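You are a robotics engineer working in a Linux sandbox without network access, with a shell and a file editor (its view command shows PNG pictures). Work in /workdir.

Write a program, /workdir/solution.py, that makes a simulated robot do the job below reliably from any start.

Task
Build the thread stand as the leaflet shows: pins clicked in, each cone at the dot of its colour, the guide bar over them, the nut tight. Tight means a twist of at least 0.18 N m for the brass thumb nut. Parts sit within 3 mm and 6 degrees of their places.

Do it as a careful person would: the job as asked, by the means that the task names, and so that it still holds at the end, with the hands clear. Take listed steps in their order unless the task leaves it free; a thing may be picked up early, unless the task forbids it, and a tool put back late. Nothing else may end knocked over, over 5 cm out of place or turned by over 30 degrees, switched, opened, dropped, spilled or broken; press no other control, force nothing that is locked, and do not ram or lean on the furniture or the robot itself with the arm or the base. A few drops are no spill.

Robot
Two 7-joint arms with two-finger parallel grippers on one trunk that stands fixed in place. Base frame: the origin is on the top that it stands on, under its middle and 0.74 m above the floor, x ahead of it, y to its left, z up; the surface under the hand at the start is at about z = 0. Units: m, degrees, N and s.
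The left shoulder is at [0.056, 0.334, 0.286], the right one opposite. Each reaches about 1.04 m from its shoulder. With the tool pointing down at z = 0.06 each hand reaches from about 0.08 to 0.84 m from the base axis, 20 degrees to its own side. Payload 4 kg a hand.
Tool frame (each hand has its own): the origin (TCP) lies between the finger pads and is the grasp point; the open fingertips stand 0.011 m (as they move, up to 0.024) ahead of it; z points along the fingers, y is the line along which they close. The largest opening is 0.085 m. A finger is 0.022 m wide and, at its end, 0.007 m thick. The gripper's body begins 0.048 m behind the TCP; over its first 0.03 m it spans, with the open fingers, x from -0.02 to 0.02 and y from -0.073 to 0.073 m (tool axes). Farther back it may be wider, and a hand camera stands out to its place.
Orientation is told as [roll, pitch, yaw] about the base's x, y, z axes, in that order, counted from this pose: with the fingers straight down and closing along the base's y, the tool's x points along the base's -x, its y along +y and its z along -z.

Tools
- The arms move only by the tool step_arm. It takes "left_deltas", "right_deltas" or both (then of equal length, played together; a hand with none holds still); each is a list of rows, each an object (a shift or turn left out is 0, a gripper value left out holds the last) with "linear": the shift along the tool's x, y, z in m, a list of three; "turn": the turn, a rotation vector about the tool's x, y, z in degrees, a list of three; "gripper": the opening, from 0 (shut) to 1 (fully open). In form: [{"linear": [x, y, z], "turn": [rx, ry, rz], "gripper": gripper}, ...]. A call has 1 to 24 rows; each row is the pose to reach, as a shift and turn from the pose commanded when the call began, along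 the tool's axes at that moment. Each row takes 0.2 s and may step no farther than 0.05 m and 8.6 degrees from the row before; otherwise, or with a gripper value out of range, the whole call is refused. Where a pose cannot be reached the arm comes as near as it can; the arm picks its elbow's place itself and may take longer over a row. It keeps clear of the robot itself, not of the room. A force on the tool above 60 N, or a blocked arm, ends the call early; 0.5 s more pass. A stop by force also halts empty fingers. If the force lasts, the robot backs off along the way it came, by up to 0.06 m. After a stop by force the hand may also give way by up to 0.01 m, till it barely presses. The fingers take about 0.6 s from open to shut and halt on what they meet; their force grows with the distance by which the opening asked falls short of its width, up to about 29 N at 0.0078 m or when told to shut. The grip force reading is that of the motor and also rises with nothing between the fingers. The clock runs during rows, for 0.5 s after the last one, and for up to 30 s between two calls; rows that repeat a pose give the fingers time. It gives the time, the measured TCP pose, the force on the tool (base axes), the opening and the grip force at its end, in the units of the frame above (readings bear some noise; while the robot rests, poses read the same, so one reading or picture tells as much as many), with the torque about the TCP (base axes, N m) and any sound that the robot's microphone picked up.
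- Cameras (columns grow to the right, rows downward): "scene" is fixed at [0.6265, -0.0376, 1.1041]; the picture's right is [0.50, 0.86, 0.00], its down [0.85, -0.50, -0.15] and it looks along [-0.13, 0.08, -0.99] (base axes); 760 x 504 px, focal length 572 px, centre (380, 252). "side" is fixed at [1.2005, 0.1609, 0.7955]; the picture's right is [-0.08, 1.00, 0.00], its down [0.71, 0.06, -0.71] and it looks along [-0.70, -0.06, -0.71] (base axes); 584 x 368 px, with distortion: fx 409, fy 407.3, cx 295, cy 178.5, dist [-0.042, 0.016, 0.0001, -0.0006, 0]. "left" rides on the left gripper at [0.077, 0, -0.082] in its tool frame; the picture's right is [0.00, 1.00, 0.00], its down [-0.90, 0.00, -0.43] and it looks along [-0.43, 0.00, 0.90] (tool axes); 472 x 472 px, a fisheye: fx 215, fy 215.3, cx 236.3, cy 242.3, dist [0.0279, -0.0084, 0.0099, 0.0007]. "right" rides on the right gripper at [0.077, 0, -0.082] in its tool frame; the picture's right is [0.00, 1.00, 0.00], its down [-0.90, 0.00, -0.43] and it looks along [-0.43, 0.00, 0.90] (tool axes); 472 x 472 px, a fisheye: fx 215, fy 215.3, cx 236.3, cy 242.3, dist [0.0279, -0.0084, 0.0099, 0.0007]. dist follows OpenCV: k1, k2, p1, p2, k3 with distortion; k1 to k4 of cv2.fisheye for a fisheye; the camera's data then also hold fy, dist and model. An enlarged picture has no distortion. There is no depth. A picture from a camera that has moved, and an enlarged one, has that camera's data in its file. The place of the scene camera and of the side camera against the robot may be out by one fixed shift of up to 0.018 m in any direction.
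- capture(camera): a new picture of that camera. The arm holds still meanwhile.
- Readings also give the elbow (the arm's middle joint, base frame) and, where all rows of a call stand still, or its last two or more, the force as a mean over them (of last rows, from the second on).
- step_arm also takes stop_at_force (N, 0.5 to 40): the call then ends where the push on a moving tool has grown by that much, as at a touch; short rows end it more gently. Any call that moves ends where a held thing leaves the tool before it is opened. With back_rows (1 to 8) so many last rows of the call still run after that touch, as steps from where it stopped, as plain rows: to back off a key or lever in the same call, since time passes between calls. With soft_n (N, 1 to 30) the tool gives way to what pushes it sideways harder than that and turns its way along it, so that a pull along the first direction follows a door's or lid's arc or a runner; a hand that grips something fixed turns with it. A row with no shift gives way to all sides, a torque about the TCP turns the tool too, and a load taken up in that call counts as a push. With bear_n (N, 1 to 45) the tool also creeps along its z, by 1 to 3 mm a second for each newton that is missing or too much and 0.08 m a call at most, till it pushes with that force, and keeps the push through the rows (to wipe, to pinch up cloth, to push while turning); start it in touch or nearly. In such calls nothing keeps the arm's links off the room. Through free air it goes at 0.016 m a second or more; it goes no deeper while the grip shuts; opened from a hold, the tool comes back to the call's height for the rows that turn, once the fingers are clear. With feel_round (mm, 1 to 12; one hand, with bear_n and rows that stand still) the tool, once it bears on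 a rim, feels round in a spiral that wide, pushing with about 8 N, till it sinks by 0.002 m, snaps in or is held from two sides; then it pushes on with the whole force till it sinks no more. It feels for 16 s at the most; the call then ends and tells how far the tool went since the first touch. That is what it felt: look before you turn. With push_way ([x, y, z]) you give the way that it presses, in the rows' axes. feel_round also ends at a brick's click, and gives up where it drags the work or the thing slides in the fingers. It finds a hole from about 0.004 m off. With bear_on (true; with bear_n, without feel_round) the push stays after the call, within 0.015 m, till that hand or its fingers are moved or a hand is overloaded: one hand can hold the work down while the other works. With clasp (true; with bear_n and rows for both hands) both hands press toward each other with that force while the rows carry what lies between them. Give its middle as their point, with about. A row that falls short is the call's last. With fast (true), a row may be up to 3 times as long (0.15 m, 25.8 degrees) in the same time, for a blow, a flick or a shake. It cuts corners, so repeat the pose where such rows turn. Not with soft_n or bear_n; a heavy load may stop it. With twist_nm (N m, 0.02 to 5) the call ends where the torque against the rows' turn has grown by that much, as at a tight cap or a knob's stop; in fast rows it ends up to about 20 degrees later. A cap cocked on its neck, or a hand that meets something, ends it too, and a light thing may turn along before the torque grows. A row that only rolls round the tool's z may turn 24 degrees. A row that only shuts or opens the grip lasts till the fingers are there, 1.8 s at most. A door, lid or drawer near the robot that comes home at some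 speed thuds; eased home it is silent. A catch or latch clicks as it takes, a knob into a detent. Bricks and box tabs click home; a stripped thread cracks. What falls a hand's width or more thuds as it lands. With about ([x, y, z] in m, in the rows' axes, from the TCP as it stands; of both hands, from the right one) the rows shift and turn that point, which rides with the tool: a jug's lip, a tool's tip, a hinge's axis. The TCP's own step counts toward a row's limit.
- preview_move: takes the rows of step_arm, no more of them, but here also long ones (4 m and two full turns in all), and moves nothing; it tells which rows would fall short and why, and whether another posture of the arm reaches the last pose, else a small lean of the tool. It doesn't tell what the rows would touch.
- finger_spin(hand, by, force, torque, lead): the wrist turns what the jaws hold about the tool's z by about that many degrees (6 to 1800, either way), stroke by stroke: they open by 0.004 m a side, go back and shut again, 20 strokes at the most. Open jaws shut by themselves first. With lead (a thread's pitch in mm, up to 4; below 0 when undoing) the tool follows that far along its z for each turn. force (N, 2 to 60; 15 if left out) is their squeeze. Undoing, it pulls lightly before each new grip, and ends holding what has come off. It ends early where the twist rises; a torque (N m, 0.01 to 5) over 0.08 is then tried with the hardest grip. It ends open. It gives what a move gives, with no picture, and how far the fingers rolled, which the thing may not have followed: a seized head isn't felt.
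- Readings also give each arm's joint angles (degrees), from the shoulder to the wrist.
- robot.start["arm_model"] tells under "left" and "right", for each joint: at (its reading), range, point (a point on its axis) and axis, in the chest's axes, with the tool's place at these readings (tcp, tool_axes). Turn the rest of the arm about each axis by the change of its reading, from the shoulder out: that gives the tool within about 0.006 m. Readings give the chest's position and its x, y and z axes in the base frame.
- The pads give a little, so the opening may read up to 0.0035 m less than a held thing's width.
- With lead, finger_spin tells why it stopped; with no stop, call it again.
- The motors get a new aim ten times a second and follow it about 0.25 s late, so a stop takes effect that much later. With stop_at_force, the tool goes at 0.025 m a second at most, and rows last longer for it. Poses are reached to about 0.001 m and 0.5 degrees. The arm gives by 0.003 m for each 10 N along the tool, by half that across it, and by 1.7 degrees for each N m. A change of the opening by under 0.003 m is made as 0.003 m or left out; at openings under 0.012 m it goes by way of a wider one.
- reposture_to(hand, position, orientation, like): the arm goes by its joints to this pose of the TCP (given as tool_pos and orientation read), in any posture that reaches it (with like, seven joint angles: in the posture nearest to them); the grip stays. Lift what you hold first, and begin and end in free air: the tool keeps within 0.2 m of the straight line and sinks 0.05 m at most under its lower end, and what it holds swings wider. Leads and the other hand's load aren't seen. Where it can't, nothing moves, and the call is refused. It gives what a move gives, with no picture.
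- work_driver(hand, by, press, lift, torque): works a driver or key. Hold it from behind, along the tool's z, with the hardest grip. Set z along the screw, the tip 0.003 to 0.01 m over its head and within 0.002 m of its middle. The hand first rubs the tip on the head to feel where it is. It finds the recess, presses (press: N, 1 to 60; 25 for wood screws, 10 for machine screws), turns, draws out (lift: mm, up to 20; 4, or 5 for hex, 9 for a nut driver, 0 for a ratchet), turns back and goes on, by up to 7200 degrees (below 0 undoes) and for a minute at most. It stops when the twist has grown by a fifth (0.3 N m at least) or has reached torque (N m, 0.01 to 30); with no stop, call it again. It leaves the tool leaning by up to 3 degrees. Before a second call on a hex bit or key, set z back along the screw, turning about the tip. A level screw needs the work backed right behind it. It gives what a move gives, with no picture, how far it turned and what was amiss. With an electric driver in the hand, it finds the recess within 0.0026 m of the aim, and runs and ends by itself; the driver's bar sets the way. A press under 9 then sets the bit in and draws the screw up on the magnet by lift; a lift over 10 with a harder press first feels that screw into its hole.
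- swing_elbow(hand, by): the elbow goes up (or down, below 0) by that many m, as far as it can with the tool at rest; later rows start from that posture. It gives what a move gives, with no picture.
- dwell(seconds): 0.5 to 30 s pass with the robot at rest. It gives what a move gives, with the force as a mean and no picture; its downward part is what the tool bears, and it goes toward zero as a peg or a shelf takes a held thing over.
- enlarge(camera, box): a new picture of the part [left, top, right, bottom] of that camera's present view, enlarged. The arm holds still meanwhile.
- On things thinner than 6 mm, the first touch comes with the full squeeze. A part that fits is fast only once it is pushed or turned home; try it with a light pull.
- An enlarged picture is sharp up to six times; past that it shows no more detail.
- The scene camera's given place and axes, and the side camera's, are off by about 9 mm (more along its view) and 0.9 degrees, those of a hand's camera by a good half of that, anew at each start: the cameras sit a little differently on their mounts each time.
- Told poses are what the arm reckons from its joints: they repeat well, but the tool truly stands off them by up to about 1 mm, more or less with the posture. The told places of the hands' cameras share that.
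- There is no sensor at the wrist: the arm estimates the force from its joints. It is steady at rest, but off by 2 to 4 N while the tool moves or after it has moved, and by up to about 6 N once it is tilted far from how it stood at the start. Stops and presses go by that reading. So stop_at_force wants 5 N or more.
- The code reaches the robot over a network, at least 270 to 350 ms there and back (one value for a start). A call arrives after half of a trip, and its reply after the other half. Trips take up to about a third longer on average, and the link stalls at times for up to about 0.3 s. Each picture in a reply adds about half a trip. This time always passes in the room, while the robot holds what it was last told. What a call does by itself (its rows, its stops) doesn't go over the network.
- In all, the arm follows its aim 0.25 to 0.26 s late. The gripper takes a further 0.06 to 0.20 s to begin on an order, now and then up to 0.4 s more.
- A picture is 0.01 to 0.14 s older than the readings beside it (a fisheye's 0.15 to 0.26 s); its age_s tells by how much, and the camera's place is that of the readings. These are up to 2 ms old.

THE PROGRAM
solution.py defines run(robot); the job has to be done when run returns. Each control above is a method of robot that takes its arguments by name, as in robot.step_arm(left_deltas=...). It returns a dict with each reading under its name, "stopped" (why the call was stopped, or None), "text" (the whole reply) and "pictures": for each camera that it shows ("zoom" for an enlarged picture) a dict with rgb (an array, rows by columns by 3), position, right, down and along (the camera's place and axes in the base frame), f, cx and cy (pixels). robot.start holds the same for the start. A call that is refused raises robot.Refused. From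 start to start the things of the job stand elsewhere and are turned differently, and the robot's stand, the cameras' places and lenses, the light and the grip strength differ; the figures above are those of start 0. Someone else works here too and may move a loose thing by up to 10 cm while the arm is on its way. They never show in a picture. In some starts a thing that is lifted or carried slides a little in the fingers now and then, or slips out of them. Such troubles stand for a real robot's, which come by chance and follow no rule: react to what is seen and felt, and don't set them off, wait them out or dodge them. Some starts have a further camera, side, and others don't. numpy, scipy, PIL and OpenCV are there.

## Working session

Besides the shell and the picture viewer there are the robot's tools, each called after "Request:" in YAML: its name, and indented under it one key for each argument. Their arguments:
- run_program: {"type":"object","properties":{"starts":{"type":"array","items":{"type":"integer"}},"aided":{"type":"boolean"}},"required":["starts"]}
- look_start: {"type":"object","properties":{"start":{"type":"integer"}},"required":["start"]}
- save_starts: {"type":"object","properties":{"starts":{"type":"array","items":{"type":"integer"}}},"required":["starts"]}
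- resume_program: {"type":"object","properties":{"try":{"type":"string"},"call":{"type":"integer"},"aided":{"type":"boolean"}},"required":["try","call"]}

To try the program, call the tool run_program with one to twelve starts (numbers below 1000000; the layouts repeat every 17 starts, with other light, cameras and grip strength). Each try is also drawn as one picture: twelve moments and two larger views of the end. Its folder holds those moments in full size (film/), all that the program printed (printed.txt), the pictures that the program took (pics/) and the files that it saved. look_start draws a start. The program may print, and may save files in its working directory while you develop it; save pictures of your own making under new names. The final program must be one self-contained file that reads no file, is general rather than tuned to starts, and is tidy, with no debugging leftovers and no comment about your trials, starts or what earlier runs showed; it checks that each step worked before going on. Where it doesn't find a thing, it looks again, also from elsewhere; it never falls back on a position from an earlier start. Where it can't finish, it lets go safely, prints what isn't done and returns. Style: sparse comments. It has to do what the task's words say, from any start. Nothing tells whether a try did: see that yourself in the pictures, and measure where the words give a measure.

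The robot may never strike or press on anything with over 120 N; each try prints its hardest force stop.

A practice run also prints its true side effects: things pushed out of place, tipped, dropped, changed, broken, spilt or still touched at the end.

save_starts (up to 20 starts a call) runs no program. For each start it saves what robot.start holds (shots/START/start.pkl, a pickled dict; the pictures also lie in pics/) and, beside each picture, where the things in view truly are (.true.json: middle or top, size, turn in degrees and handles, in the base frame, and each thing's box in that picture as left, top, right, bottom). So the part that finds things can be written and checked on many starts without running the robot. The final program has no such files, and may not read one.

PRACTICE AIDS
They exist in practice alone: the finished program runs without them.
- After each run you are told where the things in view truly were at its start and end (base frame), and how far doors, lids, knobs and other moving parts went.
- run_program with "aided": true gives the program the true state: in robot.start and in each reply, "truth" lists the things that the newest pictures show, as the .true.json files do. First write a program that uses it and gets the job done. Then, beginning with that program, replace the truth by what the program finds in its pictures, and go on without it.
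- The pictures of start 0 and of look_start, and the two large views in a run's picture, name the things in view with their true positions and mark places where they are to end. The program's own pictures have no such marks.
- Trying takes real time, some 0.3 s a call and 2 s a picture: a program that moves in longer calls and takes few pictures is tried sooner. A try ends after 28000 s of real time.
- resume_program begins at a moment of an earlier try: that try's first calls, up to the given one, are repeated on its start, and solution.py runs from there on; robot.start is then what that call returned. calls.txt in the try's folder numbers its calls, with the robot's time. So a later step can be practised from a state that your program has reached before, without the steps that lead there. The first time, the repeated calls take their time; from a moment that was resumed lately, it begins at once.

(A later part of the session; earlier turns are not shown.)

View /workdir/tmp/sc1.png

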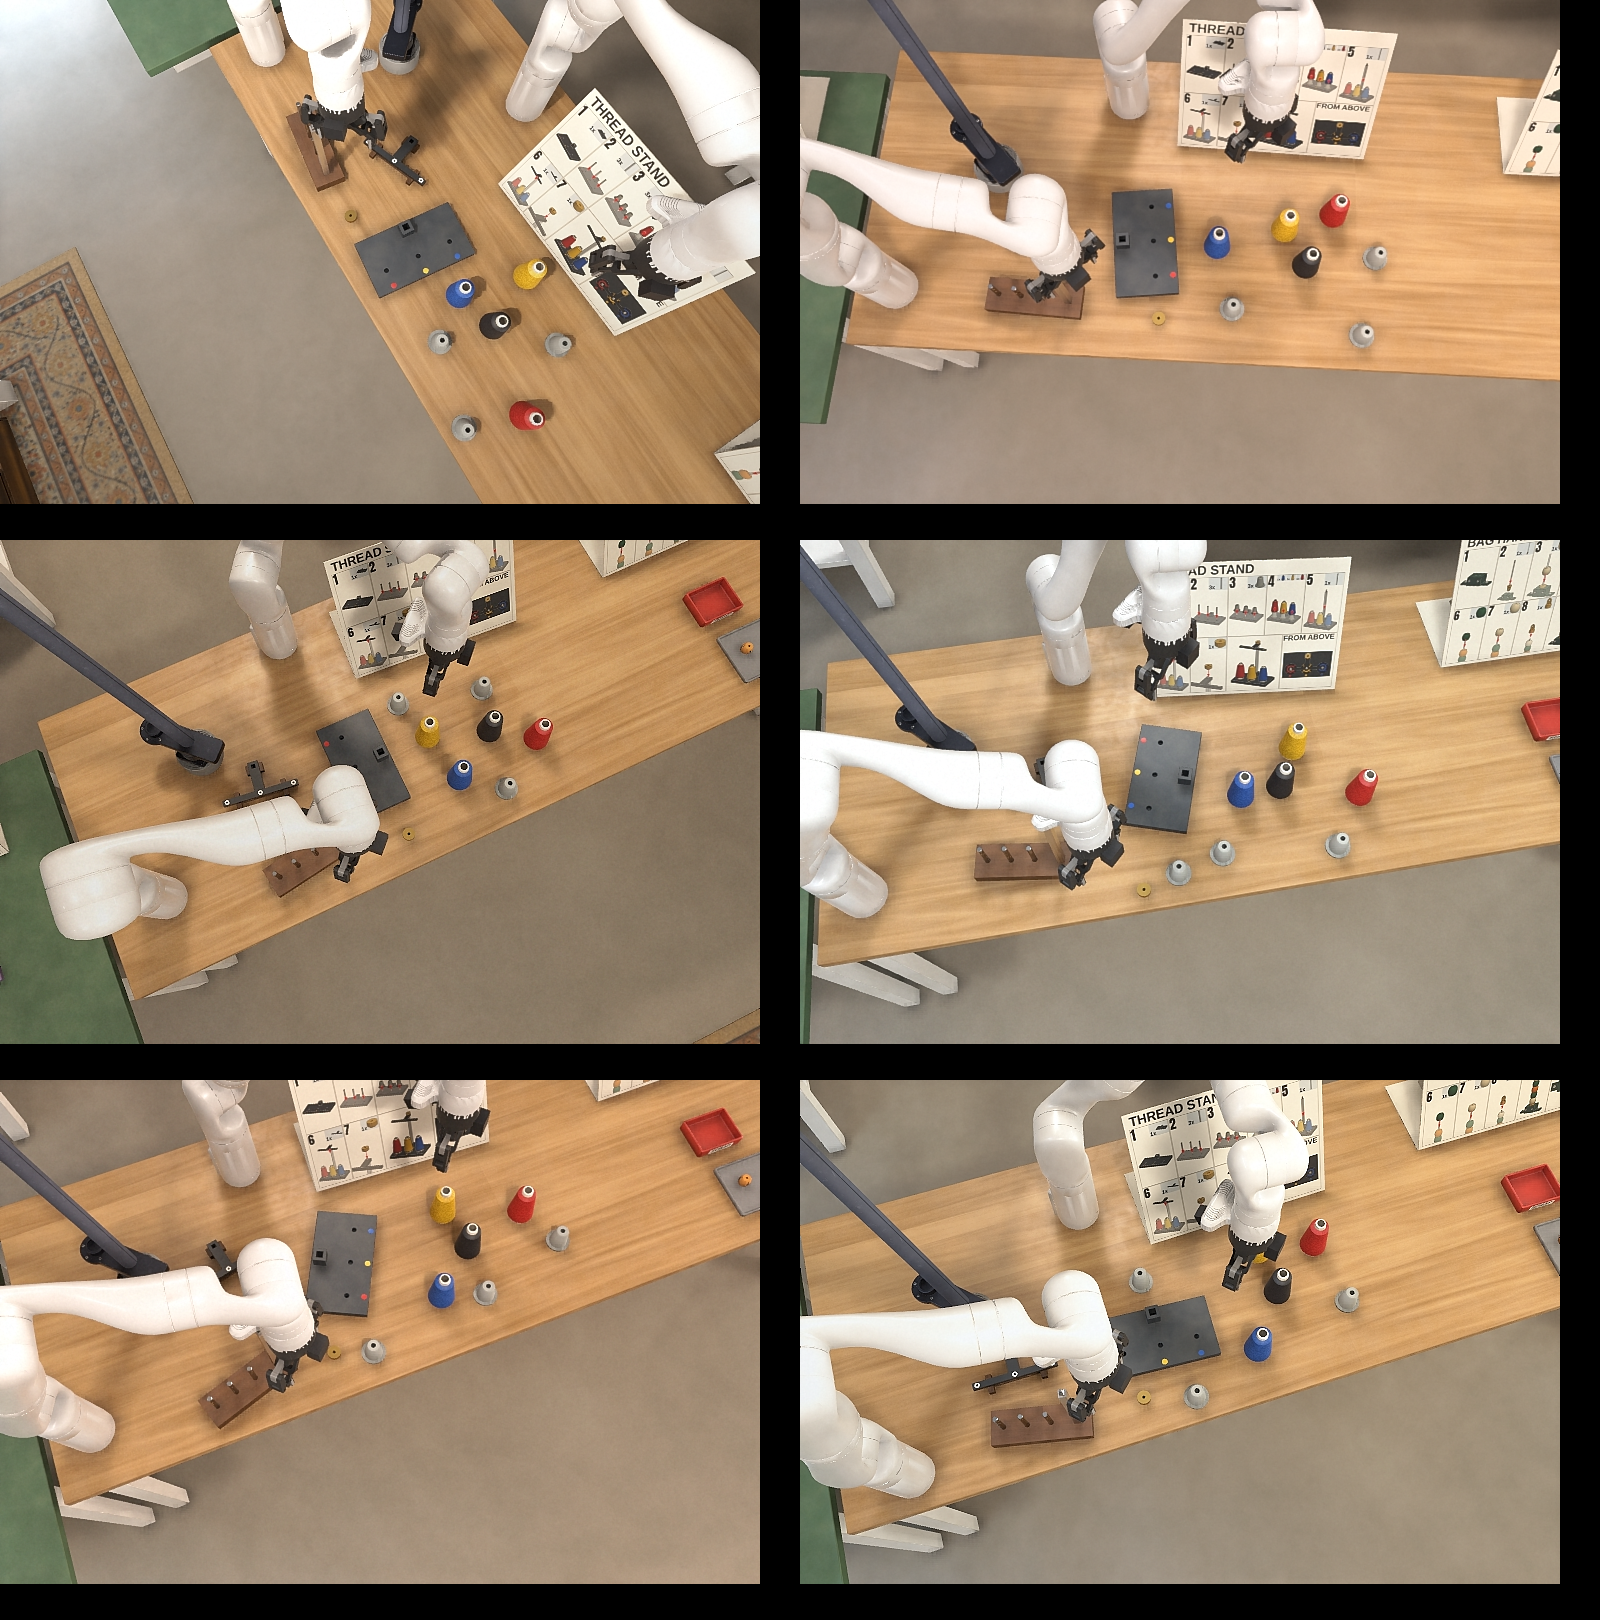

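View /workdir/tmp/sc2.png

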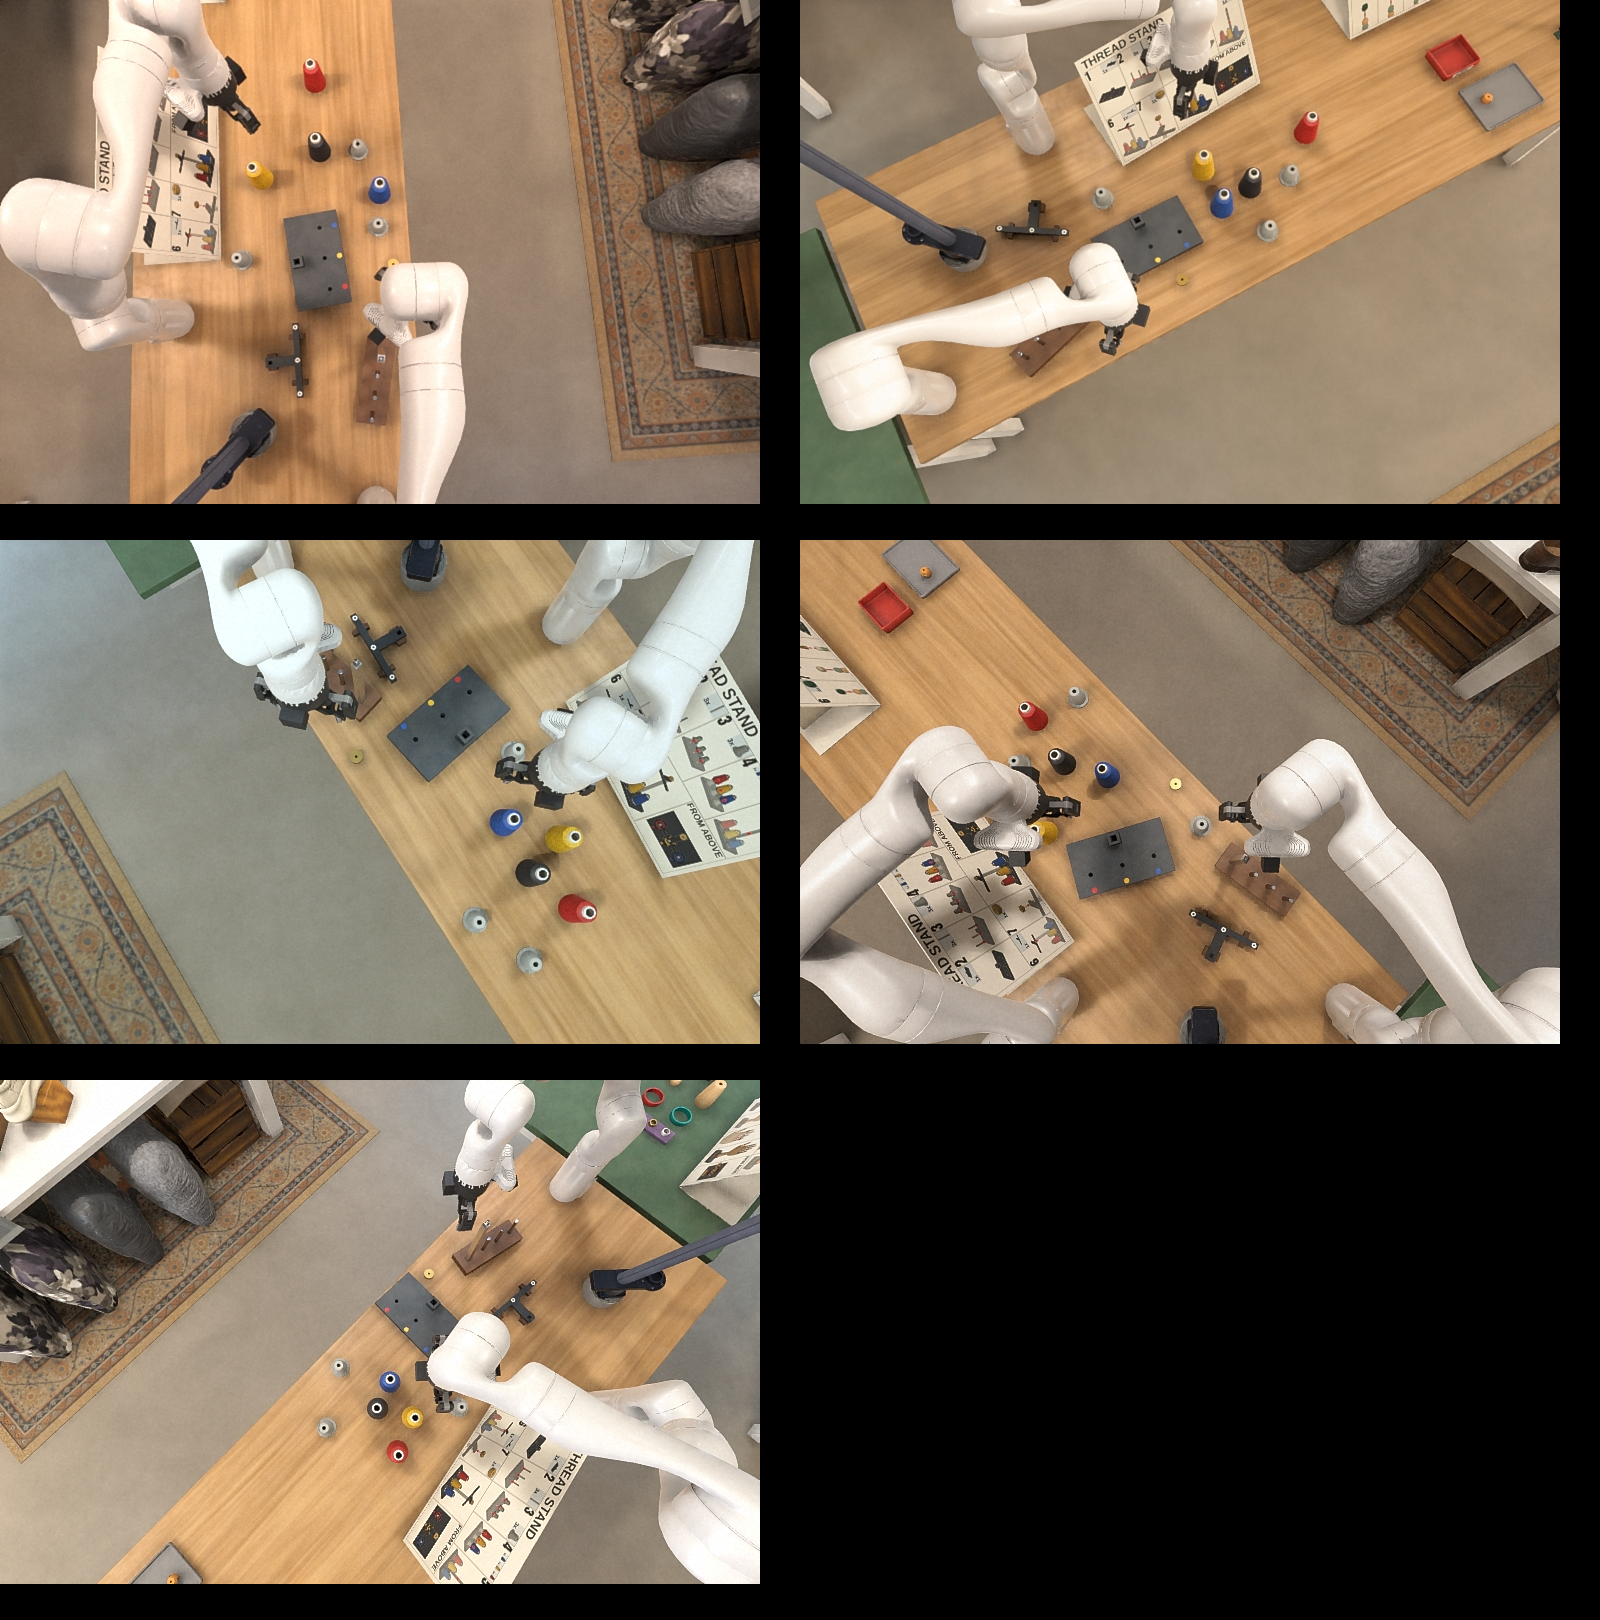

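```bash
cd /workdir; cat > tmp/tab.py <<'E'
import json,glob,pickle,numpy as np
def truth(s):
    T={}
    for f in sorted(glob.glob(f'shots/{s}/pics/*.true.json')):
        for t in json.load(open(f))['things']:
            T[(t['name'],tuple(t['centre']))]=t
    return list(T.values())
if __name__=='__main__':
  for s in range(17):
    d=pickle.load(open(f'shots/{s}/start.pkl','rb'))
    print('==',s,d['left_tool_pos'],d['left_orientation'],d['right_tool_pos'],d['right_orientation'],d['chest position'])
    print('   ',d['left_joint angles'],d['right_joint angles'], d['arm_model']['left']['point'][0],d['arm_model']['right']['point'][0])
    for c,p in d['pictures'].items():
        print('   cam',c,p['position'],p['along'],p['f'],p['rgb'].shape,p.get('model'),p.get('dist'))
    print('   ','; '.join(f"{t['name'].replace('thread ','')} {t['centre']} {t['yaw']}" for t in sorted(truth(s),key=lambda t:t['name'])))
E
python3 tmp/tab.py
```

```text
== 0 [0.4471, 0.3091, 0.3413] [0.0, -0.1, 0.0] [0.3713, -0.0572, 0.3029] [0.1, 0.0, -0.1] [-0.0, -0.0001, 0.2857]
    [-47.3, 27.7, -78.6, 86.9, 27.1, 87.5, 148.8] [31.8, 15.7, -12.0, 89.3, 3.2, 75.3, 135.6] [0.06, 0.33, -0.1283] [0.06, -0.33, -0.1283]
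   cam scene [ 0.6265 -0.0376  1.1041] [-0.1312  0.0763 -0.9884] 572.4 (504, 760, 3) None None
   cam right [ 0.2946 -0.0574  0.3842] [ 4.296e-01  5.000e-04 -9.030e-01] 215.0 (472, 472, 3) fisheye [ 0.0279 -0.0084  0.0099  0.0007]
   cam left [0.3701 0.3091 0.4225] [ 4.316e-01 -8.000e-04 -9.020e-01] 215.0 (472, 472, 3) fisheye [ 0.0279 -0.0084  0.0099  0.0007]
   cam side [1.2005 0.1609 0.7955] [-0.7048 -0.055  -0.7073] 409.0 (368, 584, 3) radial [-0.042   0.016   0.0001 -0.0006  0.    ]
    black cone [0.612, 0.35, 0.053] 45.0; blue cone [0.536, 0.278, 0.053] 39.0; brass thumb nut [0.414, -0.073, 0.008] -39.0; cone holder [0.467, -0.033, 0.025] -41.0; cone holder [0.687, 0.234, 0.025] 174.0; cone holder [0.791, 0.291, 0.025] 64.0; pin block [0.308, -0.167, 0.013] 40.0; red cone [0.694, 0.425, 0.053] 64.0; spool pin [0.25, -0.215, 0.051] 40.0; spool pin [0.286, -0.185, 0.051] 40.0; spool pin [0.322, -0.154, 0.051] 40.0; square mast [0.363, -0.12, 0.127] 40.0; guide bar [0.224, -0.007, 0.019] 55.0; stand base [0.371, 0.191, 0.024] 160.0; wooden rest [0.23, -0.012, 0.007] 55.0; yellow cone [0.424, 0.378, 0.053] 50.0
== 1 [0.4026, 0.222, 0.3329] [0.0, 0.1, 0.0] [0.4418, -0.1276, 0.2589] [0.0, 0.0, 0.0] [-0.0, 0.0002, 0.2857]
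    [-36.9, 19.3, -73.0, 92.7, 18.6, 81.9, 142.1] [3.2, 23.3, -35.4, 91.1, 14.1, 70.2, 138.8] [0.06, 0.33, -0.1283] [0.06, -0.33, -0.1283]
   cam scene [0.6692 0.2923 1.0949] [-0.1249 -0.2025 -0.9713] 418.5 (504, 760, 3) None None
   cam right [ 0.365  -0.1275  0.3403] [ 4.313e-01  9.000e-04 -9.022e-01] 215.0 (472, 472, 3) fisheye [ 0.0279 -0.0084  0.0099  0.0007]
   cam left [0.3254 0.2219 0.4145] [ 0.4301  0.001  -0.9027] 215.0 (472, 472, 3) fisheye [ 0.0279 -0.0084  0.0099  0.0007]
   cam side [1.4988 0.2114 1.0063] [-0.7462 -0.0693 -0.6622] 484.9 (368, 584, 3) radial [-0.042   0.016   0.0001 -0.0006  0.    ]
    black cone [0.647, 0.315, 0.053] 45.0; blue cone [0.552, 0.233, 0.053] 32.0; brass thumb nut [0.45, -0.043, 0.008] 149.0; cone holder [0.463, 0.331, 0.025] 140.0; cone holder [0.637, 0.154, 0.025] -40.0; cone holder [0.766, 0.234, 0.025] -13.0; pin block [0.33, -0.169, 0.013] 49.0; red cone [0.74, 0.349, 0.053] 170.0; spool pin [0.281, -0.226, 0.051] 49.0; spool pin [0.311, -0.191, 0.051] 49.0; spool pin [0.342, -0.155, 0.051] 49.0; square mast [0.377, -0.115, 0.127] 49.0; guide bar [0.228, -0.069, 0.019] 63.0; stand base [0.389, 0.134, 0.024] 84.0; wooden rest [0.235, -0.073, 0.007] 63.0; yellow cone [0.518, 0.406, 0.053] 102.0
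== 2 [0.487, 0.2414, 0.3073] [0.0, -0.1, 0.0] [0.3636, -0.097, 0.3481] [0.0, -0.1, 0.1] [0.0003, 0.0001, 0.286]
    [-26.8, 29.7, -62.6, 83.5, 26.3, 82.6, 144.0] [21.3, 10.8, -19.8, 87.6, 3.7, 82.2, 138.8] [0.06, 0.33, -0.1283] [0.06, -0.33, -0.1283]
   cam scene [ 0.6792 -0.1695  1.4574] [-0.0552  0.1975 -0.9787] 632.1 (504, 760, 3) None None
   cam right [ 0.2864 -0.0973  0.4292] [ 4.322e-01  8.000e-04 -9.018e-01] 215.0 (472, 472, 3) fisheye [ 0.0279 -0.0084  0.0099  0.0007]
   cam left [0.4105 0.2415 0.3887] [ 4.316e-01 -6.000e-04 -9.021e-01] 215.0 (472, 472, 3) fisheye [ 0.0279 -0.0084  0.0099  0.0007]
   cam side [1.4517 0.2887 1.0712] [-0.6687 -0.1316 -0.7318] 484.9 (368, 584, 3) radial [-0.042   0.016   0.0001 -0.0006  0.    ]
    black cone [0.612, 0.279, 0.053] 45.0; blue cone [0.54, 0.011, 0.053] 141.0; brass thumb nut [0.488, -0.041, 0.008] 140.0; cone holder [0.618, 0.068, 0.025] 175.0; cone holder [0.841, 0.362, 0.025] 17.0; cone holder [0.673, 0.221, 0.025] 99.0; pin block [0.358, -0.139, 0.013] 33.0; red cone [0.747, 0.415, 0.053] -89.0; spool pin [0.295, -0.179, 0.051] 33.0; spool pin [0.334, -0.154, 0.051] 33.0; spool pin [0.374, -0.128, 0.051] 33.0; square mast [0.418, -0.099, 0.127] 33.0; guide bar [0.129, -0.071, 0.019] 46.0; stand base [0.325, 0.105, 0.024] 54.0; stand leaflet [0.364, 0.5, 0.133] 42.0; yellow cone [0.499, 0.266, 0.053] -73.0
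== 3 [0.4789, 0.438, 0.3323] [0.0, 0.0, 0.0] [0.4991, -0.3352, 0.2444] [0.0, 0.0, 0.1] [-0.0001, -0.0, 0.2857]
    [6.0, 17.6, 29.0, 82.5, -8.5, 82.1, -157.0] [37.0, 28.0, 57.2, 93.9, -24.6, 71.7, -154.9] [0.06, 0.33, -0.1283] [0.06, -0.33, -0.1283]
   cam scene [ 0.6985 -0.0014  1.0857] [-0.2691  0.1305 -0.9542] 692.4 (504, 760, 3) None None
   cam right [ 0.4221 -0.3352  0.3255] [ 0.4309  0.0018 -0.9024] 215.0 (472, 472, 3) fisheye [ 0.0279 -0.0084  0.0099  0.0007]
   cam left [0.4024 0.4379 0.4137] [ 0.4299  0.0013 -0.9028] 215.0 (472, 472, 3) fisheye [ 0.0279 -0.0084  0.0099  0.0007]
   cam side [1.5235 0.1604 0.9361] [-0.7826 -0.0454 -0.6209] 484.9 (368, 584, 3) radial [-0.042   0.016   0.0001 -0.0006  0.    ]
    black cone [0.612, 0.35, 0.053] 45.0; blue cone [0.539, 0.3, 0.053] 125.0; brass thumb nut [0.439, -0.047, 0.008] -108.0; cone holder [0.558, 0.017, 0.025] 90.0; cone holder [0.491, 0.476, 0.025] 52.0; cone holder [0.759, 0.406, 0.025] 77.0; pin block [0.284, -0.126, 0.013] 61.0; red cone [0.65, 0.493, 0.053] -15.0; spool pin [0.248, -0.192, 0.051] 61.0; spool pin [0.271, -0.151, 0.051] 61.0; spool pin [0.294, -0.11, 0.051] 61.0; square mast [0.319, -0.063, 0.127] 61.0; guide bar [0.137, -0.038, 0.019] 54.0; stand base [0.402, 0.132, 0.024] -108.0; stand leaflet [0.292, 0.5, 0.133] 45.0; yellow cone [0.419, 0.39, 0.053] -100.0
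== 4 [0.4657, 0.2786, 0.26] [-0.2, 0.2, 0.0] [0.3676, -0.0791, 0.3505] [0.1, -0.1, 0.0] [-0.0, 0.0001, 0.2856]
    [-11.8, 18.4, -25.0, 95.3, 8.0, 68.2, 165.0] [25.7, 12.5, -17.0, 84.9, 3.6, 83.1, 137.2] [0.06, 0.33, -0.1283] [0.06, -0.33, -0.1283]
   cam scene [0.9742 0.126  1.4276] [-0.3007  0.0094 -0.9537] 692.4 (504, 760, 3) None None
   cam right [ 0.2899 -0.0792  0.4311] [ 0.4317  0.0018 -0.9021] 215.0 (472, 472, 3) fisheye [ 0.0279 -0.0084  0.0099  0.0007]
   cam left [0.3888 0.2785 0.3417] [ 0.4283 -0.0025 -0.9036] 215.0 (472, 472, 3) fisheye [ 0.0279 -0.0084  0.0099  0.0007]
   cam side [1.3358 0.2107 0.704 ] [-0.821  -0.0372 -0.5697] 427.9 (368, 584, 3) radial [-0.042   0.016   0.0001 -0.0006  0.    ]
    black cone [0.612, 0.35, 0.053] 45.0; blue cone [0.578, 0.183, 0.053] -15.0; brass thumb nut [0.556, 0.076, 0.008] 129.0; cone holder [0.683, 0.293, 0.025] 162.0; cone holder [0.729, 0.215, 0.025] 37.0; cone holder [0.609, 0.459, 0.025] 171.0; pin block [0.33, -0.13, 0.013] 48.0; red cone [0.757, 0.418, 0.053] 63.0; spool pin [0.28, -0.186, 0.051] 48.0; spool pin [0.312, -0.151, 0.051] 48.0; spool pin [0.343, -0.116, 0.051] 48.0; square mast [0.379, -0.077, 0.127] 48.0; guide bar [0.195, -0.04, 0.019] 32.0; stand base [0.342, 0.156, 0.024] 164.0; stand leaflet [0.423, 0.589, 0.133] 49.0; yellow cone [0.496, 0.428, 0.053] -68.0
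== 5 [0.4219, 0.3431, 0.3146] [0.0, -0.1, 0.1] [0.4999, -0.3352, 0.2447] [0.0, -0.1, 0.0] [0.0001, 0.0, 0.2856]
    [-58.1, 36.1, -94.1, 95.1, 36.0, 88.2, 141.7] [-31.6, 28.1, -46.7, 91.2, 21.4, 69.9, 160.9] [0.06, 0.33, -0.1283] [0.06, -0.33, -0.1283]
   cam scene [0.8178 0.0117 1.0943] [-0.2149  0.0366 -0.9759] 472.2 (504, 760, 3) None None
   cam right [ 0.4228 -0.3353  0.3258] [ 4.327e-01 -8.000e-04 -9.015e-01] 215.0 (472, 472, 3) fisheye [ 0.0279 -0.0084  0.0099  0.0007]
   cam left [0.3445 0.343  0.3957] [ 4.321e-01 -4.000e-04 -9.019e-01] 215.0 (472, 472, 3) fisheye [ 0.0279 -0.0084  0.0099  0.0007]
   cam side [1.2627 0.3399 0.7211] [-0.7192 -0.2189 -0.6594] 380.7 (368, 584, 3) radial [-0.042   0.016   0.0001 -0.0006  0.    ]
    black cone [0.612, 0.279, 0.053] 45.0; blue cone [0.495, 0.269, 0.053] 24.0; brass thumb nut [0.469, -0.038, 0.008] -81.0; cone holder [0.641, 0.151, 0.025] -83.0; cone holder [0.84, 0.355, 0.025] -76.0; cone holder [0.582, 0.039, 0.025] -109.0; pin block [0.384, -0.148, 0.013] 41.0; red cone [0.687, 0.362, 0.053] 43.0; spool pin [0.327, -0.197, 0.051] 41.0; spool pin [0.363, -0.166, 0.051] 41.0; spool pin [0.398, -0.135, 0.051] 41.0; square mast [0.438, -0.101, 0.127] 41.0; guide bar [0.107, -0.056, 0.019] 47.0; stand base [0.352, 0.125, 0.024] 179.0; stand leaflet [0.308, 0.478, 0.133] 45.0; yellow cone [0.503, 0.402, 0.053] -136.0
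== 6 [0.5247, 0.4908, 0.2893] [-0.1, -0.1, 0.0] [0.3757, -0.0191, 0.2649] [0.0, 0.0, -0.2] [0.0001, -0.0001, 0.2858]
    [4.8, 28.8, 40.2, 77.2, -18.5, 80.5, -145.1] [44.0, 20.5, -0.6, 89.2, 0.2, 70.3, 135.1] [0.06, 0.33, -0.1283] [0.06, -0.33, -0.1283]
   cam scene [0.7629 0.1529 1.0869] [-0.2442 -0.0577 -0.968 ] 485.2 (504, 760, 3) None None
   cam right [ 0.299  -0.0183  0.3459] [ 0.4289 -0.0014 -0.9034] 215.0 (472, 472, 3) fisheye [ 0.0279 -0.0084  0.0099  0.0007]
   cam left [0.4476 0.4907 0.3704] [ 0.4295 -0.0011 -0.903 ] 215.0 (472, 472, 3) fisheye [ 0.0279 -0.0084  0.0099  0.0007]
   cam side [1.4025 0.4144 1.0761] [-0.6601 -0.195  -0.7254] 484.9 (368, 584, 3) radial [-0.042   0.016   0.0001 -0.0006  0.    ]
    blue cone [0.563, 0.267, 0.053] 61.0; brass thumb nut [0.442, -0.01, 0.008] -6.0; cone holder [0.671, 0.247, 0.025] -25.0; cone holder [0.618, 0.493, 0.025] 4.0; cone holder [0.83, 0.332, 0.025] 12.0; pin block [0.299, -0.134, 0.013] 37.0; red cone [0.777, 0.444, 0.053] 160.0; spool pin [0.239, -0.18, 0.051] 37.0; spool pin [0.276, -0.151, 0.051] 37.0; spool pin [0.314, -0.123, 0.051] 37.0; square mast [0.356, -0.091, 0.127] 37.0; guide bar [0.259, 0.071, 0.019] 65.0; stand base [0.485, 0.149, 0.024] 129.0; stand leaflet [0.356, 0.523, 0.133] 47.0; wooden rest [0.266, 0.068, 0.007] 65.0; yellow cone [0.487, 0.403, 0.053] 73.0
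== 7 [0.4185, 0.3473, 0.3331] [0.2, -0.1, 0.0] [0.3728, -0.0503, 0.2909] [0.0, 0.0, 0.0] [-0.0001, -0.0002, 0.2859]
    [117.1, -39.6, 75.5, 95.9, 38.5, 94.6, 137.9] [36.1, 16.6, -7.4, 89.9, 2.2, 73.5, 136.2] [0.06, 0.33, -0.1283] [0.06, -0.33, -0.1283]
   cam scene [ 0.7217 -0.1132  1.4276] [-0.21    0.1892 -0.9592] 692.4 (504, 760, 3) None None
   cam right [ 0.2962 -0.0502  0.3719] [ 4.296e-01 -5.000e-04 -9.030e-01] 215.0 (472, 472, 3) fisheye [ 0.0279 -0.0084  0.0099  0.0007]
   cam left [0.3414 0.3472 0.4142] [ 0.4315  0.0032 -0.9021] 215.0 (472, 472, 3) fisheye [ 0.0279 -0.0084  0.0099  0.0007]
   cam side [1.1385 0.3406 0.8316] [-0.6253 -0.167  -0.7623] 400.2 (368, 584, 3) radial [-0.042   0.016   0.0001 -0.0006  0.    ]
    blue cone [0.453, 0.239, 0.053] 72.0; brass thumb nut [0.487, 0.041, 0.008] 46.0; cone holder [0.574, 0.17, 0.025] 13.0; cone holder [0.701, 0.476, 0.025] 37.0; cone holder [0.798, 0.333, 0.025] -32.0; pin block [0.281, -0.124, 0.013] 43.0; red cone [0.571, 0.475, 0.053] 113.0; spool pin [0.226, -0.175, 0.051] 43.0; spool pin [0.26, -0.143, 0.051] 43.0; spool pin [0.295, -0.111, 0.051] 43.0; square mast [0.334, -0.076, 0.127] 43.0; guide bar [0.195, -0.011, 0.019] 30.0; stand base [0.343, 0.129, 0.024] 142.0; stand leaflet [0.304, 0.55, 0.133] 43.0; wooden rest [0.199, -0.018, 0.007] 30.0; yellow cone [0.523, 0.374, 0.053] 121.0
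== 8 [0.4738, 0.266, 0.2681] [0.0, 0.0, 0.0] [0.4455, -0.1131, 0.2903] [0.0, 0.0, 0.0] [0.0, 0.0001, 0.2858]
    [-10.6, 19.4, -26.3, 92.6, 9.0, 70.1, 162.6] [7.1, 22.6, -32.4, 85.2, 12.3, 75.8, 139.4] [0.06, 0.33, -0.1283] [0.06, -0.33, -0.1283]
   cam scene [ 0.5605 -0.256   1.4049] [-0.0841  0.2259 -0.9705] 623.0 (504, 760, 3) None None
   cam right [ 0.3691 -0.1129  0.3715] [ 4.299e-01  5.000e-04 -9.029e-01] 215.0 (472, 472, 3) fisheye [ 0.0279 -0.0084  0.0099  0.0007]
   cam left [0.3966 0.2657 0.3495] [ 4.301e-01 -3.000e-04 -9.028e-01] 215.0 (472, 472, 3) fisheye [ 0.0279 -0.0084  0.0099  0.0007]
   cam side [1.1523 0.1828 0.7881] [-0.699  -0.0869 -0.7098] 427.9 (368, 584, 3) radial [-0.042   0.016   0.0001 -0.0006  0.    ]
    black cone [0.612, 0.279, 0.053] 45.0; blue cone [0.583, 0.147, 0.053] -139.0; brass thumb nut [0.517, -0.015, 0.008] 26.0; cone holder [0.692, 0.162, 0.025] 7.0; cone holder [0.39, 0.272, 0.025] 31.0; cone holder [0.565, 0.375, 0.025] 65.0; pin block [0.329, -0.143, 0.013] 53.0; red cone [0.72, 0.298, 0.053] 18.0; spool pin [0.284, -0.203, 0.051] 53.0; spool pin [0.312, -0.165, 0.051] 53.0; spool pin [0.34, -0.128, 0.051] 53.0; square mast [0.372, -0.085, 0.127] 53.0; guide bar [0.148, -0.013, 0.019] 37.0; stand base [0.363, 0.103, 0.024] -45.0; stand leaflet [0.368, 0.511, 0.133] 41.0; yellow cone [0.481, 0.219, 0.053] -100.0
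== 9 [0.3807, 0.2585, 0.3453] [0.0, -0.1, 0.1] [0.4571, -0.0509, 0.244] [0.1, 0.0, 0.0] [0.0, -0.0, 0.2857]
    [121.9, -30.0, 75.5, 98.5, 29.0, 89.6, 131.3] [21.9, 28.5, -20.6, 82.7, 10.2, 70.6, 136.4] [0.06, 0.33, -0.1283] [0.06, -0.33, -0.1283]
   cam scene [ 0.7587 -0.2763  1.3545] [-0.2231  0.3194 -0.921 ] 692.4 (504, 760, 3) None None
   cam right [ 0.3801 -0.051   0.3256] [ 0.4317  0.0014 -0.9021] 215.0 (472, 472, 3) fisheye [ 0.0279 -0.0084  0.0099  0.0007]
   cam left [0.3036 0.2586 0.4264] [ 0.4327  0.     -0.9015] 215.0 (472, 472, 3) fisheye [ 0.0279 -0.0084  0.0099  0.0007]
   cam side [1.2015 0.1218 0.7752] [-0.7087  0.0219 -0.7052] 441.2 (368, 584, 3) radial [-0.042   0.016   0.0001 -0.0006  0.    ]
    black cone [0.612, 0.35, 0.053] 45.0; blue cone [0.555, 0.285, 0.053] -38.0; brass thumb nut [0.51, -0.001, 0.008] -35.0; cone holder [0.545, 0.07, 0.025] -19.0; cone holder [0.595, 0.156, 0.025] -8.0; cone holder [0.781, 0.308, 0.025] -15.0; pin block [0.282, -0.091, 0.013] 37.0; red cone [0.758, 0.435, 0.053] 50.0; spool pin [0.222, -0.136, 0.051] 37.0; spool pin [0.259, -0.108, 0.051] 37.0; spool pin [0.297, -0.08, 0.051] 37.0; square mast [0.339, -0.048, 0.127] 37.0; guide bar [0.194, 0.079, 0.019] 53.0; stand base [0.398, 0.223, 0.024] -63.0; wooden rest [0.2, 0.074, 0.007] 53.0; yellow cone [0.585, 0.444, 0.053] 149.0
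== 10 [0.5274, 0.3992, 0.2796] [0.1, 0.1, 0.0] [0.4513, -0.0882, 0.3226] [0.0, -0.1, 0.1] [-0.0001, -0.0001, 0.2859]
    [25.4, 30.4, 56.0, 82.8, -25.1, 80.1, -148.9] [17.4, 22.3, -21.6, 77.3, 8.2, 81.8, 141.4] [0.06, 0.33, -0.1283] [0.06, -0.33, -0.1283]
   cam scene [ 0.6821 -0.3289  1.3929] [-0.1272  0.2922 -0.9479] 692.4 (504, 760, 3) None None
   cam right [ 0.3744 -0.0883  0.4037] [ 4.305e-01  5.000e-04 -9.026e-01] 215.0 (472, 472, 3) fisheye [ 0.0279 -0.0084  0.0099  0.0007]
   cam left [0.4504 0.3987 0.3612] [ 4.284e-01  7.000e-04 -9.036e-01] 215.0 (472, 472, 3) fisheye [ 0.0279 -0.0084  0.0099  0.0007]
   cam side [1.2511 0.3778 0.7691] [-0.7    -0.2023 -0.6849] 430.5 (368, 584, 3) radial [-0.042   0.016   0.0001 -0.0006  0.    ]
    black cone [0.612, 0.35, 0.053] 45.0; blue cone [0.602, 0.221, 0.053] 62.0; brass thumb nut [0.444, 0.014, 0.008] 25.0; cone holder [0.687, 0.266, 0.025] -63.0; cone holder [0.518, 0.05, 0.025] -36.0; cone holder [0.789, 0.45, 0.025] -36.0; pin block [0.312, -0.12, 0.013] 63.0; red cone [0.688, 0.479, 0.053] -152.0; spool pin [0.277, -0.187, 0.051] 63.0; spool pin [0.299, -0.145, 0.051] 63.0; spool pin [0.321, -0.103, 0.051] 63.0; square mast [0.345, -0.056, 0.127] 63.0; guide bar [0.129, 0.11, 0.019] 58.0; stand base [0.374, 0.206, 0.024] 108.0; stand leaflet [0.339, 0.557, 0.133] 42.0; yellow cone [0.529, 0.409, 0.053] -102.0
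== 11 [0.4838, 0.2475, 0.2913] [0.0, 0.0, 0.0] [0.3719, -0.0585, 0.3012] [0.0, 0.0, 0.0] [-0.0001, 0.0, 0.2858]
    [-32.7, 38.4, -78.7, 86.3, 37.7, 85.9, 133.8] [29.9, 15.9, -14.5, 89.4, 4.1, 75.2, 135.0] [0.06, 0.33, -0.1283] [0.06, -0.33, -0.1283]
   cam scene [ 0.6053 -0.2832  1.3938] [-0.1514  0.2921 -0.9443] 692.4 (504, 760, 3) None None
   cam right [ 0.2956 -0.0585  0.3805] [ 0.4297 -0.0012 -0.903 ] 215.0 (472, 472, 3) fisheye [ 0.0279 -0.0084  0.0099  0.0007]
   cam left [0.4074 0.2474 0.3727] [ 4.304e-01 -3.000e-04 -9.026e-01] 215.0 (472, 472, 3) fisheye [ 0.0279 -0.0084  0.0099  0.0007]
   cam side [1.2093 0.1491 0.7061] [-0.7991 -0.0049 -0.6011] 442.1 (368, 584, 3) radial [-0.042   0.016   0.0001 -0.0006  0.    ]
    black cone [0.541, 0.35, 0.053] 45.0; blue cone [0.558, 0.214, 0.053] 13.0; brass thumb nut [0.396, 0.013, 0.008] -126.0; cone holder [0.268, 0.24, 0.025] -13.0; cone holder [0.489, 0.066, 0.025] 178.0; cone holder [0.684, 0.402, 0.025] 114.0; pin block [0.241, -0.128, 0.013] 33.0; red cone [0.564, 0.49, 0.053] -37.0; spool pin [0.178, -0.169, 0.051] 33.0; spool pin [0.218, -0.144, 0.051] 33.0; spool pin [0.257, -0.118, 0.051] 33.0; square mast [0.302, -0.089, 0.127] 33.0; guide bar [0.116, -0.041, 0.019] 45.0; stand base [0.362, 0.141, 0.024] 41.0; wooden rest [0.122, -0.046, 0.007] 45.0; yellow cone [0.462, 0.419, 0.053] 4.0
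== 12 [0.5067, 0.4362, 0.2745] [0.0, 0.0, 0.0] [0.4562, -0.0588, 0.2565] [0.0, 0.0, 0.0] [-0.0002, 0.0001, 0.2859]
    [22.2, 28.9, 56.7, 86.3, -24.4, 78.0, -143.6] [20.9, 27.3, -21.1, 82.2, 10.0, 72.3, 137.2] [0.06, 0.33, -0.1283] [0.06, -0.33, -0.1283]
   cam scene [ 0.3853 -0.0257  1.1052] [ 0.0986  0.0858 -0.9914] 437.6 (504, 760, 3) None None
   cam right [ 0.3792 -0.0588  0.3376] [ 4.305e-01  1.000e-04 -9.025e-01] 215.0 (472, 472, 3) fisheye [ 0.0279 -0.0084  0.0099  0.0007]
   cam left [0.43   0.4359 0.3558] [ 4.305e-01  3.000e-04 -9.025e-01] 215.0 (472, 472, 3) fisheye [ 0.0279 -0.0084  0.0099  0.0007]
   cam side [1.2193 0.2375 0.7994] [-0.71   -0.0812 -0.6995] 459.0 (368, 584, 3) radial [-0.042   0.016   0.0001 -0.0006  0.    ]
    black cone [0.612, 0.35, 0.053] 45.0; blue cone [0.631, 0.162, 0.053] 129.0; brass thumb nut [0.516, 0.016, 0.008] 66.0; cone holder [0.564, 0.107, 0.025] -21.0; cone holder [0.275, 0.307, 0.025] -48.0; cone holder [0.682, 0.28, 0.025] -18.0; pin block [0.279, -0.138, 0.013] 34.0; red cone [0.743, 0.487, 0.053] -156.0; spool pin [0.217, -0.18, 0.051] 34.0; spool pin [0.256, -0.154, 0.051] 34.0; spool pin [0.295, -0.127, 0.051] 34.0; square mast [0.339, -0.098, 0.127] 34.0; guide bar [0.164, 0.059, 0.019] 47.0; stand base [0.399, 0.164, 0.024] 52.0; stand leaflet [0.319, 0.564, 0.133] 45.0; yellow cone [0.459, 0.412, 0.053] -69.0
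== 13 [0.438, 0.4018, 0.2819] [-0.1, 0.0, 0.0] [0.4525, -0.0818, 0.289] [0.0, 0.0, 0.0] [0.0, -0.0001, 0.2858]
    [37.5, 18.9, 65.0, 99.0, -17.9, 73.7, -148.5] [14.5, 24.8, -27.2, 81.1, 11.4, 76.8, 137.8] [0.06, 0.33, -0.1283] [0.06, -0.33, -0.1283]
   cam scene [ 0.6206 -0.2407  1.4139] [-0.0811  0.2639 -0.9611] 611.6 (504, 760, 3) None None
   cam right [ 0.3746 -0.0818  0.37  ] [ 0.4307  0.0018 -0.9024] 215.0 (472, 472, 3) fisheye [ 0.0279 -0.0084  0.0099  0.0007]
   cam left [0.361  0.4025 0.3633] [ 4.300e-01 -5.000e-04 -9.028e-01] 215.0 (472, 472, 3) fisheye [ 0.0279 -0.0084  0.0099  0.0007]
   cam side [1.3014 0.4414 1.1662] [-0.5776 -0.202  -0.7909] 484.9 (368, 584, 3) radial [-0.042   0.016   0.0001 -0.0006  0.    ]
    black cone [0.612, 0.35, 0.053] 45.0; blue cone [0.56, 0.281, 0.053] -62.0; brass thumb nut [0.519, 0.08, 0.008] -27.0; cone holder [0.274, 0.221, 0.025] -65.0; cone holder [0.698, 0.409, 0.025] 146.0; cone holder [0.682, 0.255, 0.025] -42.0; pin block [0.273, -0.13, 0.013] 61.0; red cone [0.708, 0.53, 0.053] -59.0; spool pin [0.236, -0.195, 0.051] 61.0; spool pin [0.259, -0.154, 0.051] 61.0; spool pin [0.282, -0.113, 0.051] 61.0; square mast [0.307, -0.067, 0.127] 61.0; guide bar [0.133, 0.125, 0.019] 13.0; stand base [0.411, 0.148, 0.024] 45.0; stand leaflet [0.355, 0.541, 0.133] 50.0; yellow cone [0.488, 0.361, 0.053] -73.0
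== 14 [0.4725, 0.2681, 0.2475] [0.0, -0.1, 0.0] [0.4472, -0.108, 0.3206] [0.0, 0.0, 0.0] [-0.0, -0.0001, 0.2858]
    [-12.1, 20.6, -28.0, 95.4, 10.4, 66.5, 161.4] [11.4, 21.2, -27.1, 80.2, 9.6, 80.8, 141.6] [0.06, 0.33, -0.1283] [0.06, -0.33, -0.1283]
   cam scene [0.6593 0.0668 1.1227] [-0.1276 -0.0262 -0.9915] 529.1 (504, 760, 3) None None
   cam right [ 0.3704 -0.1078  0.4019] [ 0.43    0.0014 -0.9028] 215.0 (472, 472, 3) fisheye [ 0.0279 -0.0084  0.0099  0.0007]
   cam left [0.3954 0.2684 0.3286] [ 0.4304  0.001  -0.9026] 215.0 (472, 472, 3) fisheye [ 0.0279 -0.0084  0.0099  0.0007]
   cam side [1.1559 0.5627 0.7108] [-0.6623 -0.373  -0.6499] 401.3 (368, 584, 3) radial [-0.042   0.016   0.0001 -0.0006  0.    ]
    black cone [0.612, 0.35, 0.053] 45.0; blue cone [0.52, 0.279, 0.053] 48.0; brass thumb nut [0.449, -0.052, 0.008] 43.0; cone holder [0.369, 0.274, 0.025] 138.0; cone holder [0.729, 0.261, 0.025] 141.0; cone holder [0.784, 0.383, 0.025] 155.0; pin block [0.291, -0.13, 0.013] 60.0; red cone [0.664, 0.448, 0.053] -11.0; spool pin [0.253, -0.195, 0.051] 60.0; spool pin [0.277, -0.154, 0.051] 60.0; spool pin [0.301, -0.114, 0.051] 60.0; square mast [0.328, -0.068, 0.127] 60.0; guide bar [0.184, -0.042, 0.019] 43.0; stand base [0.335, 0.125, 0.024] -36.0; stand leaflet [0.339, 0.568, 0.133] 38.0; yellow cone [0.529, 0.398, 0.053] 16.0
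== 15 [0.4536, 0.2988, 0.326] [0.2, -0.1, 0.1] [0.4529, -0.0794, 0.3153] [0.0, 0.0, 0.0] [0.0001, 0.0002, 0.2859]
    [131.2, -44.4, 78.2, 91.2, 43.9, 97.4, 129.5] [19.1, 23.3, -20.6, 77.2, 8.1, 81.0, 140.6] [0.06, 0.33, -0.1283] [0.06, -0.33, -0.1283]
   cam scene [0.3603 0.0565 1.1061] [ 0.1699  0.0022 -0.9855] 452.0 (504, 760, 3) None None
   cam right [ 0.376  -0.0793  0.3965] [ 4.296e-01  1.000e-04 -9.030e-01] 215.0 (472, 472, 3) fisheye [ 0.0279 -0.0084  0.0099  0.0007]
   cam left [0.3765 0.2986 0.407 ] [ 0.4314  0.0032 -0.9022] 215.0 (472, 472, 3) fisheye [ 0.0279 -0.0084  0.0099  0.0007]
   cam side [1.6006 0.4154 1.4151] [-0.6079 -0.1741 -0.7747] 484.9 (368, 584, 3) radial [-0.042   0.016   0.0001 -0.0006  0.    ]
    black cone [0.612, 0.35, 0.053] 45.0; blue cone [0.581, 0.239, 0.053] 21.0; brass thumb nut [0.566, 0.072, 0.008] 141.0; cone holder [0.465, 0.008, 0.025] 119.0; cone holder [0.788, 0.328, 0.025] -106.0; cone holder [0.609, 0.463, 0.025] -40.0; pin block [0.34, -0.127, 0.013] 55.0; red cone [0.724, 0.428, 0.053] -23.0; spool pin [0.296, -0.188, 0.051] 55.0; spool pin [0.323, -0.15, 0.051] 55.0; spool pin [0.351, -0.112, 0.051] 55.0; square mast [0.381, -0.069, 0.127] 55.0; guide bar [0.191, -0.032, 0.019] 65.0; stand base [0.384, 0.2, 0.024] -72.0; stand leaflet [0.287, 0.509, 0.133] 40.0; yellow cone [0.439, 0.384, 0.053] 171.0
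== 16 [0.5168, 0.2548, 0.2766] [0.0, 0.0, -0.1] [0.4411, -0.1286, 0.2572] [0.0, 0.0, 0.0] [-0.0002, -0.0, 0.2859]
    [-27.4, 36.6, -65.2, 82.4, 33.2, 81.9, 142.1] [3.0, 23.3, -35.4, 91.4, 14.1, 69.8, 138.9] [0.06, 0.33, -0.1283] [0.06, -0.33, -0.1283]
   cam scene [0.6193 0.323  1.0685] [-0.0046 -0.1939 -0.981 ] 382.0 (504, 760, 3) None None
   cam right [ 0.3646 -0.1286  0.3386] [ 0.4307  0.0011 -0.9025] 215.0 (472, 472, 3) fisheye [ 0.0279 -0.0084  0.0099  0.0007]
   cam left [0.4397 0.2547 0.3582] [ 0.4313  0.     -0.9022] 215.0 (472, 472, 3) fisheye [ 0.0279 -0.0084  0.0099  0.0007]
   cam side [ 0.6248 -0.8274  1.5451] [-0.0309  0.5657 -0.824 ] 484.9 (368, 584, 3) radial [-0.042   0.016   0.0001 -0.0006  0.    ]
    black cone [0.647, 0.315, 0.053] 45.0; blue cone [0.612, 0.244, 0.053] -138.0; brass thumb nut [0.489, -0.063, 0.008] 98.0; cone holder [0.748, 0.2, 0.025] -109.0; cone holder [0.786, 0.361, 0.025] -128.0; cone holder [0.428, 0.317, 0.025] -174.0; pin block [0.316, -0.139, 0.013] 32.0; red cone [0.597, 0.427, 0.053] -180.0; spool pin [0.252, -0.178, 0.051] 32.0; spool pin [0.292, -0.154, 0.051] 32.0; spool pin [0.332, -0.129, 0.051] 32.0; square mast [0.377, -0.101, 0.127] 32.0; guide bar [0.237, 0.053, 0.019] 38.0; stand base [0.519, 0.063, 0.024] 132.0; stand leaflet [0.387, 0.535, 0.133] 53.0; yellow cone [0.554, 0.34, 0.053] -49.0
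```

```bash
cd /workdir; cat > solution.py <<'E'
import numpy as np, cv2
def run(robot):
    print(dir(robot))
    def z(cam, box, name):
        r = robot.enlarge(camera=cam, box=box)
        p = r['pictures']['zoom']
        print(name, r['time_s'], {k:(v if k!='rgb' else v.shape) for k,v in p.items()})
        cv2.imwrite(name+'.png', p['rgb'][...,::-1])
        return r
    r=z('scene',[480,290,620,504],'leaf_all')
    print(r['text'])
    z('scene',[480,290,620,400],'leaf_a')
    z('scene',[480,394,620,504],'leaf_b')
    z('scene',[370,110,480,200],'block')
    z('scene',[390,195,500,310],'base')
    z('scene',[340,290,480,420],'cones')
    z('right',[100,60,340,260],'rh')
    z('right',[200,200,280,280],'rh2')
    z('side',[180,80,330,200],'side1')
    z('side',[380,40,584,240],'side2')
E
```

```text
(no output)
```

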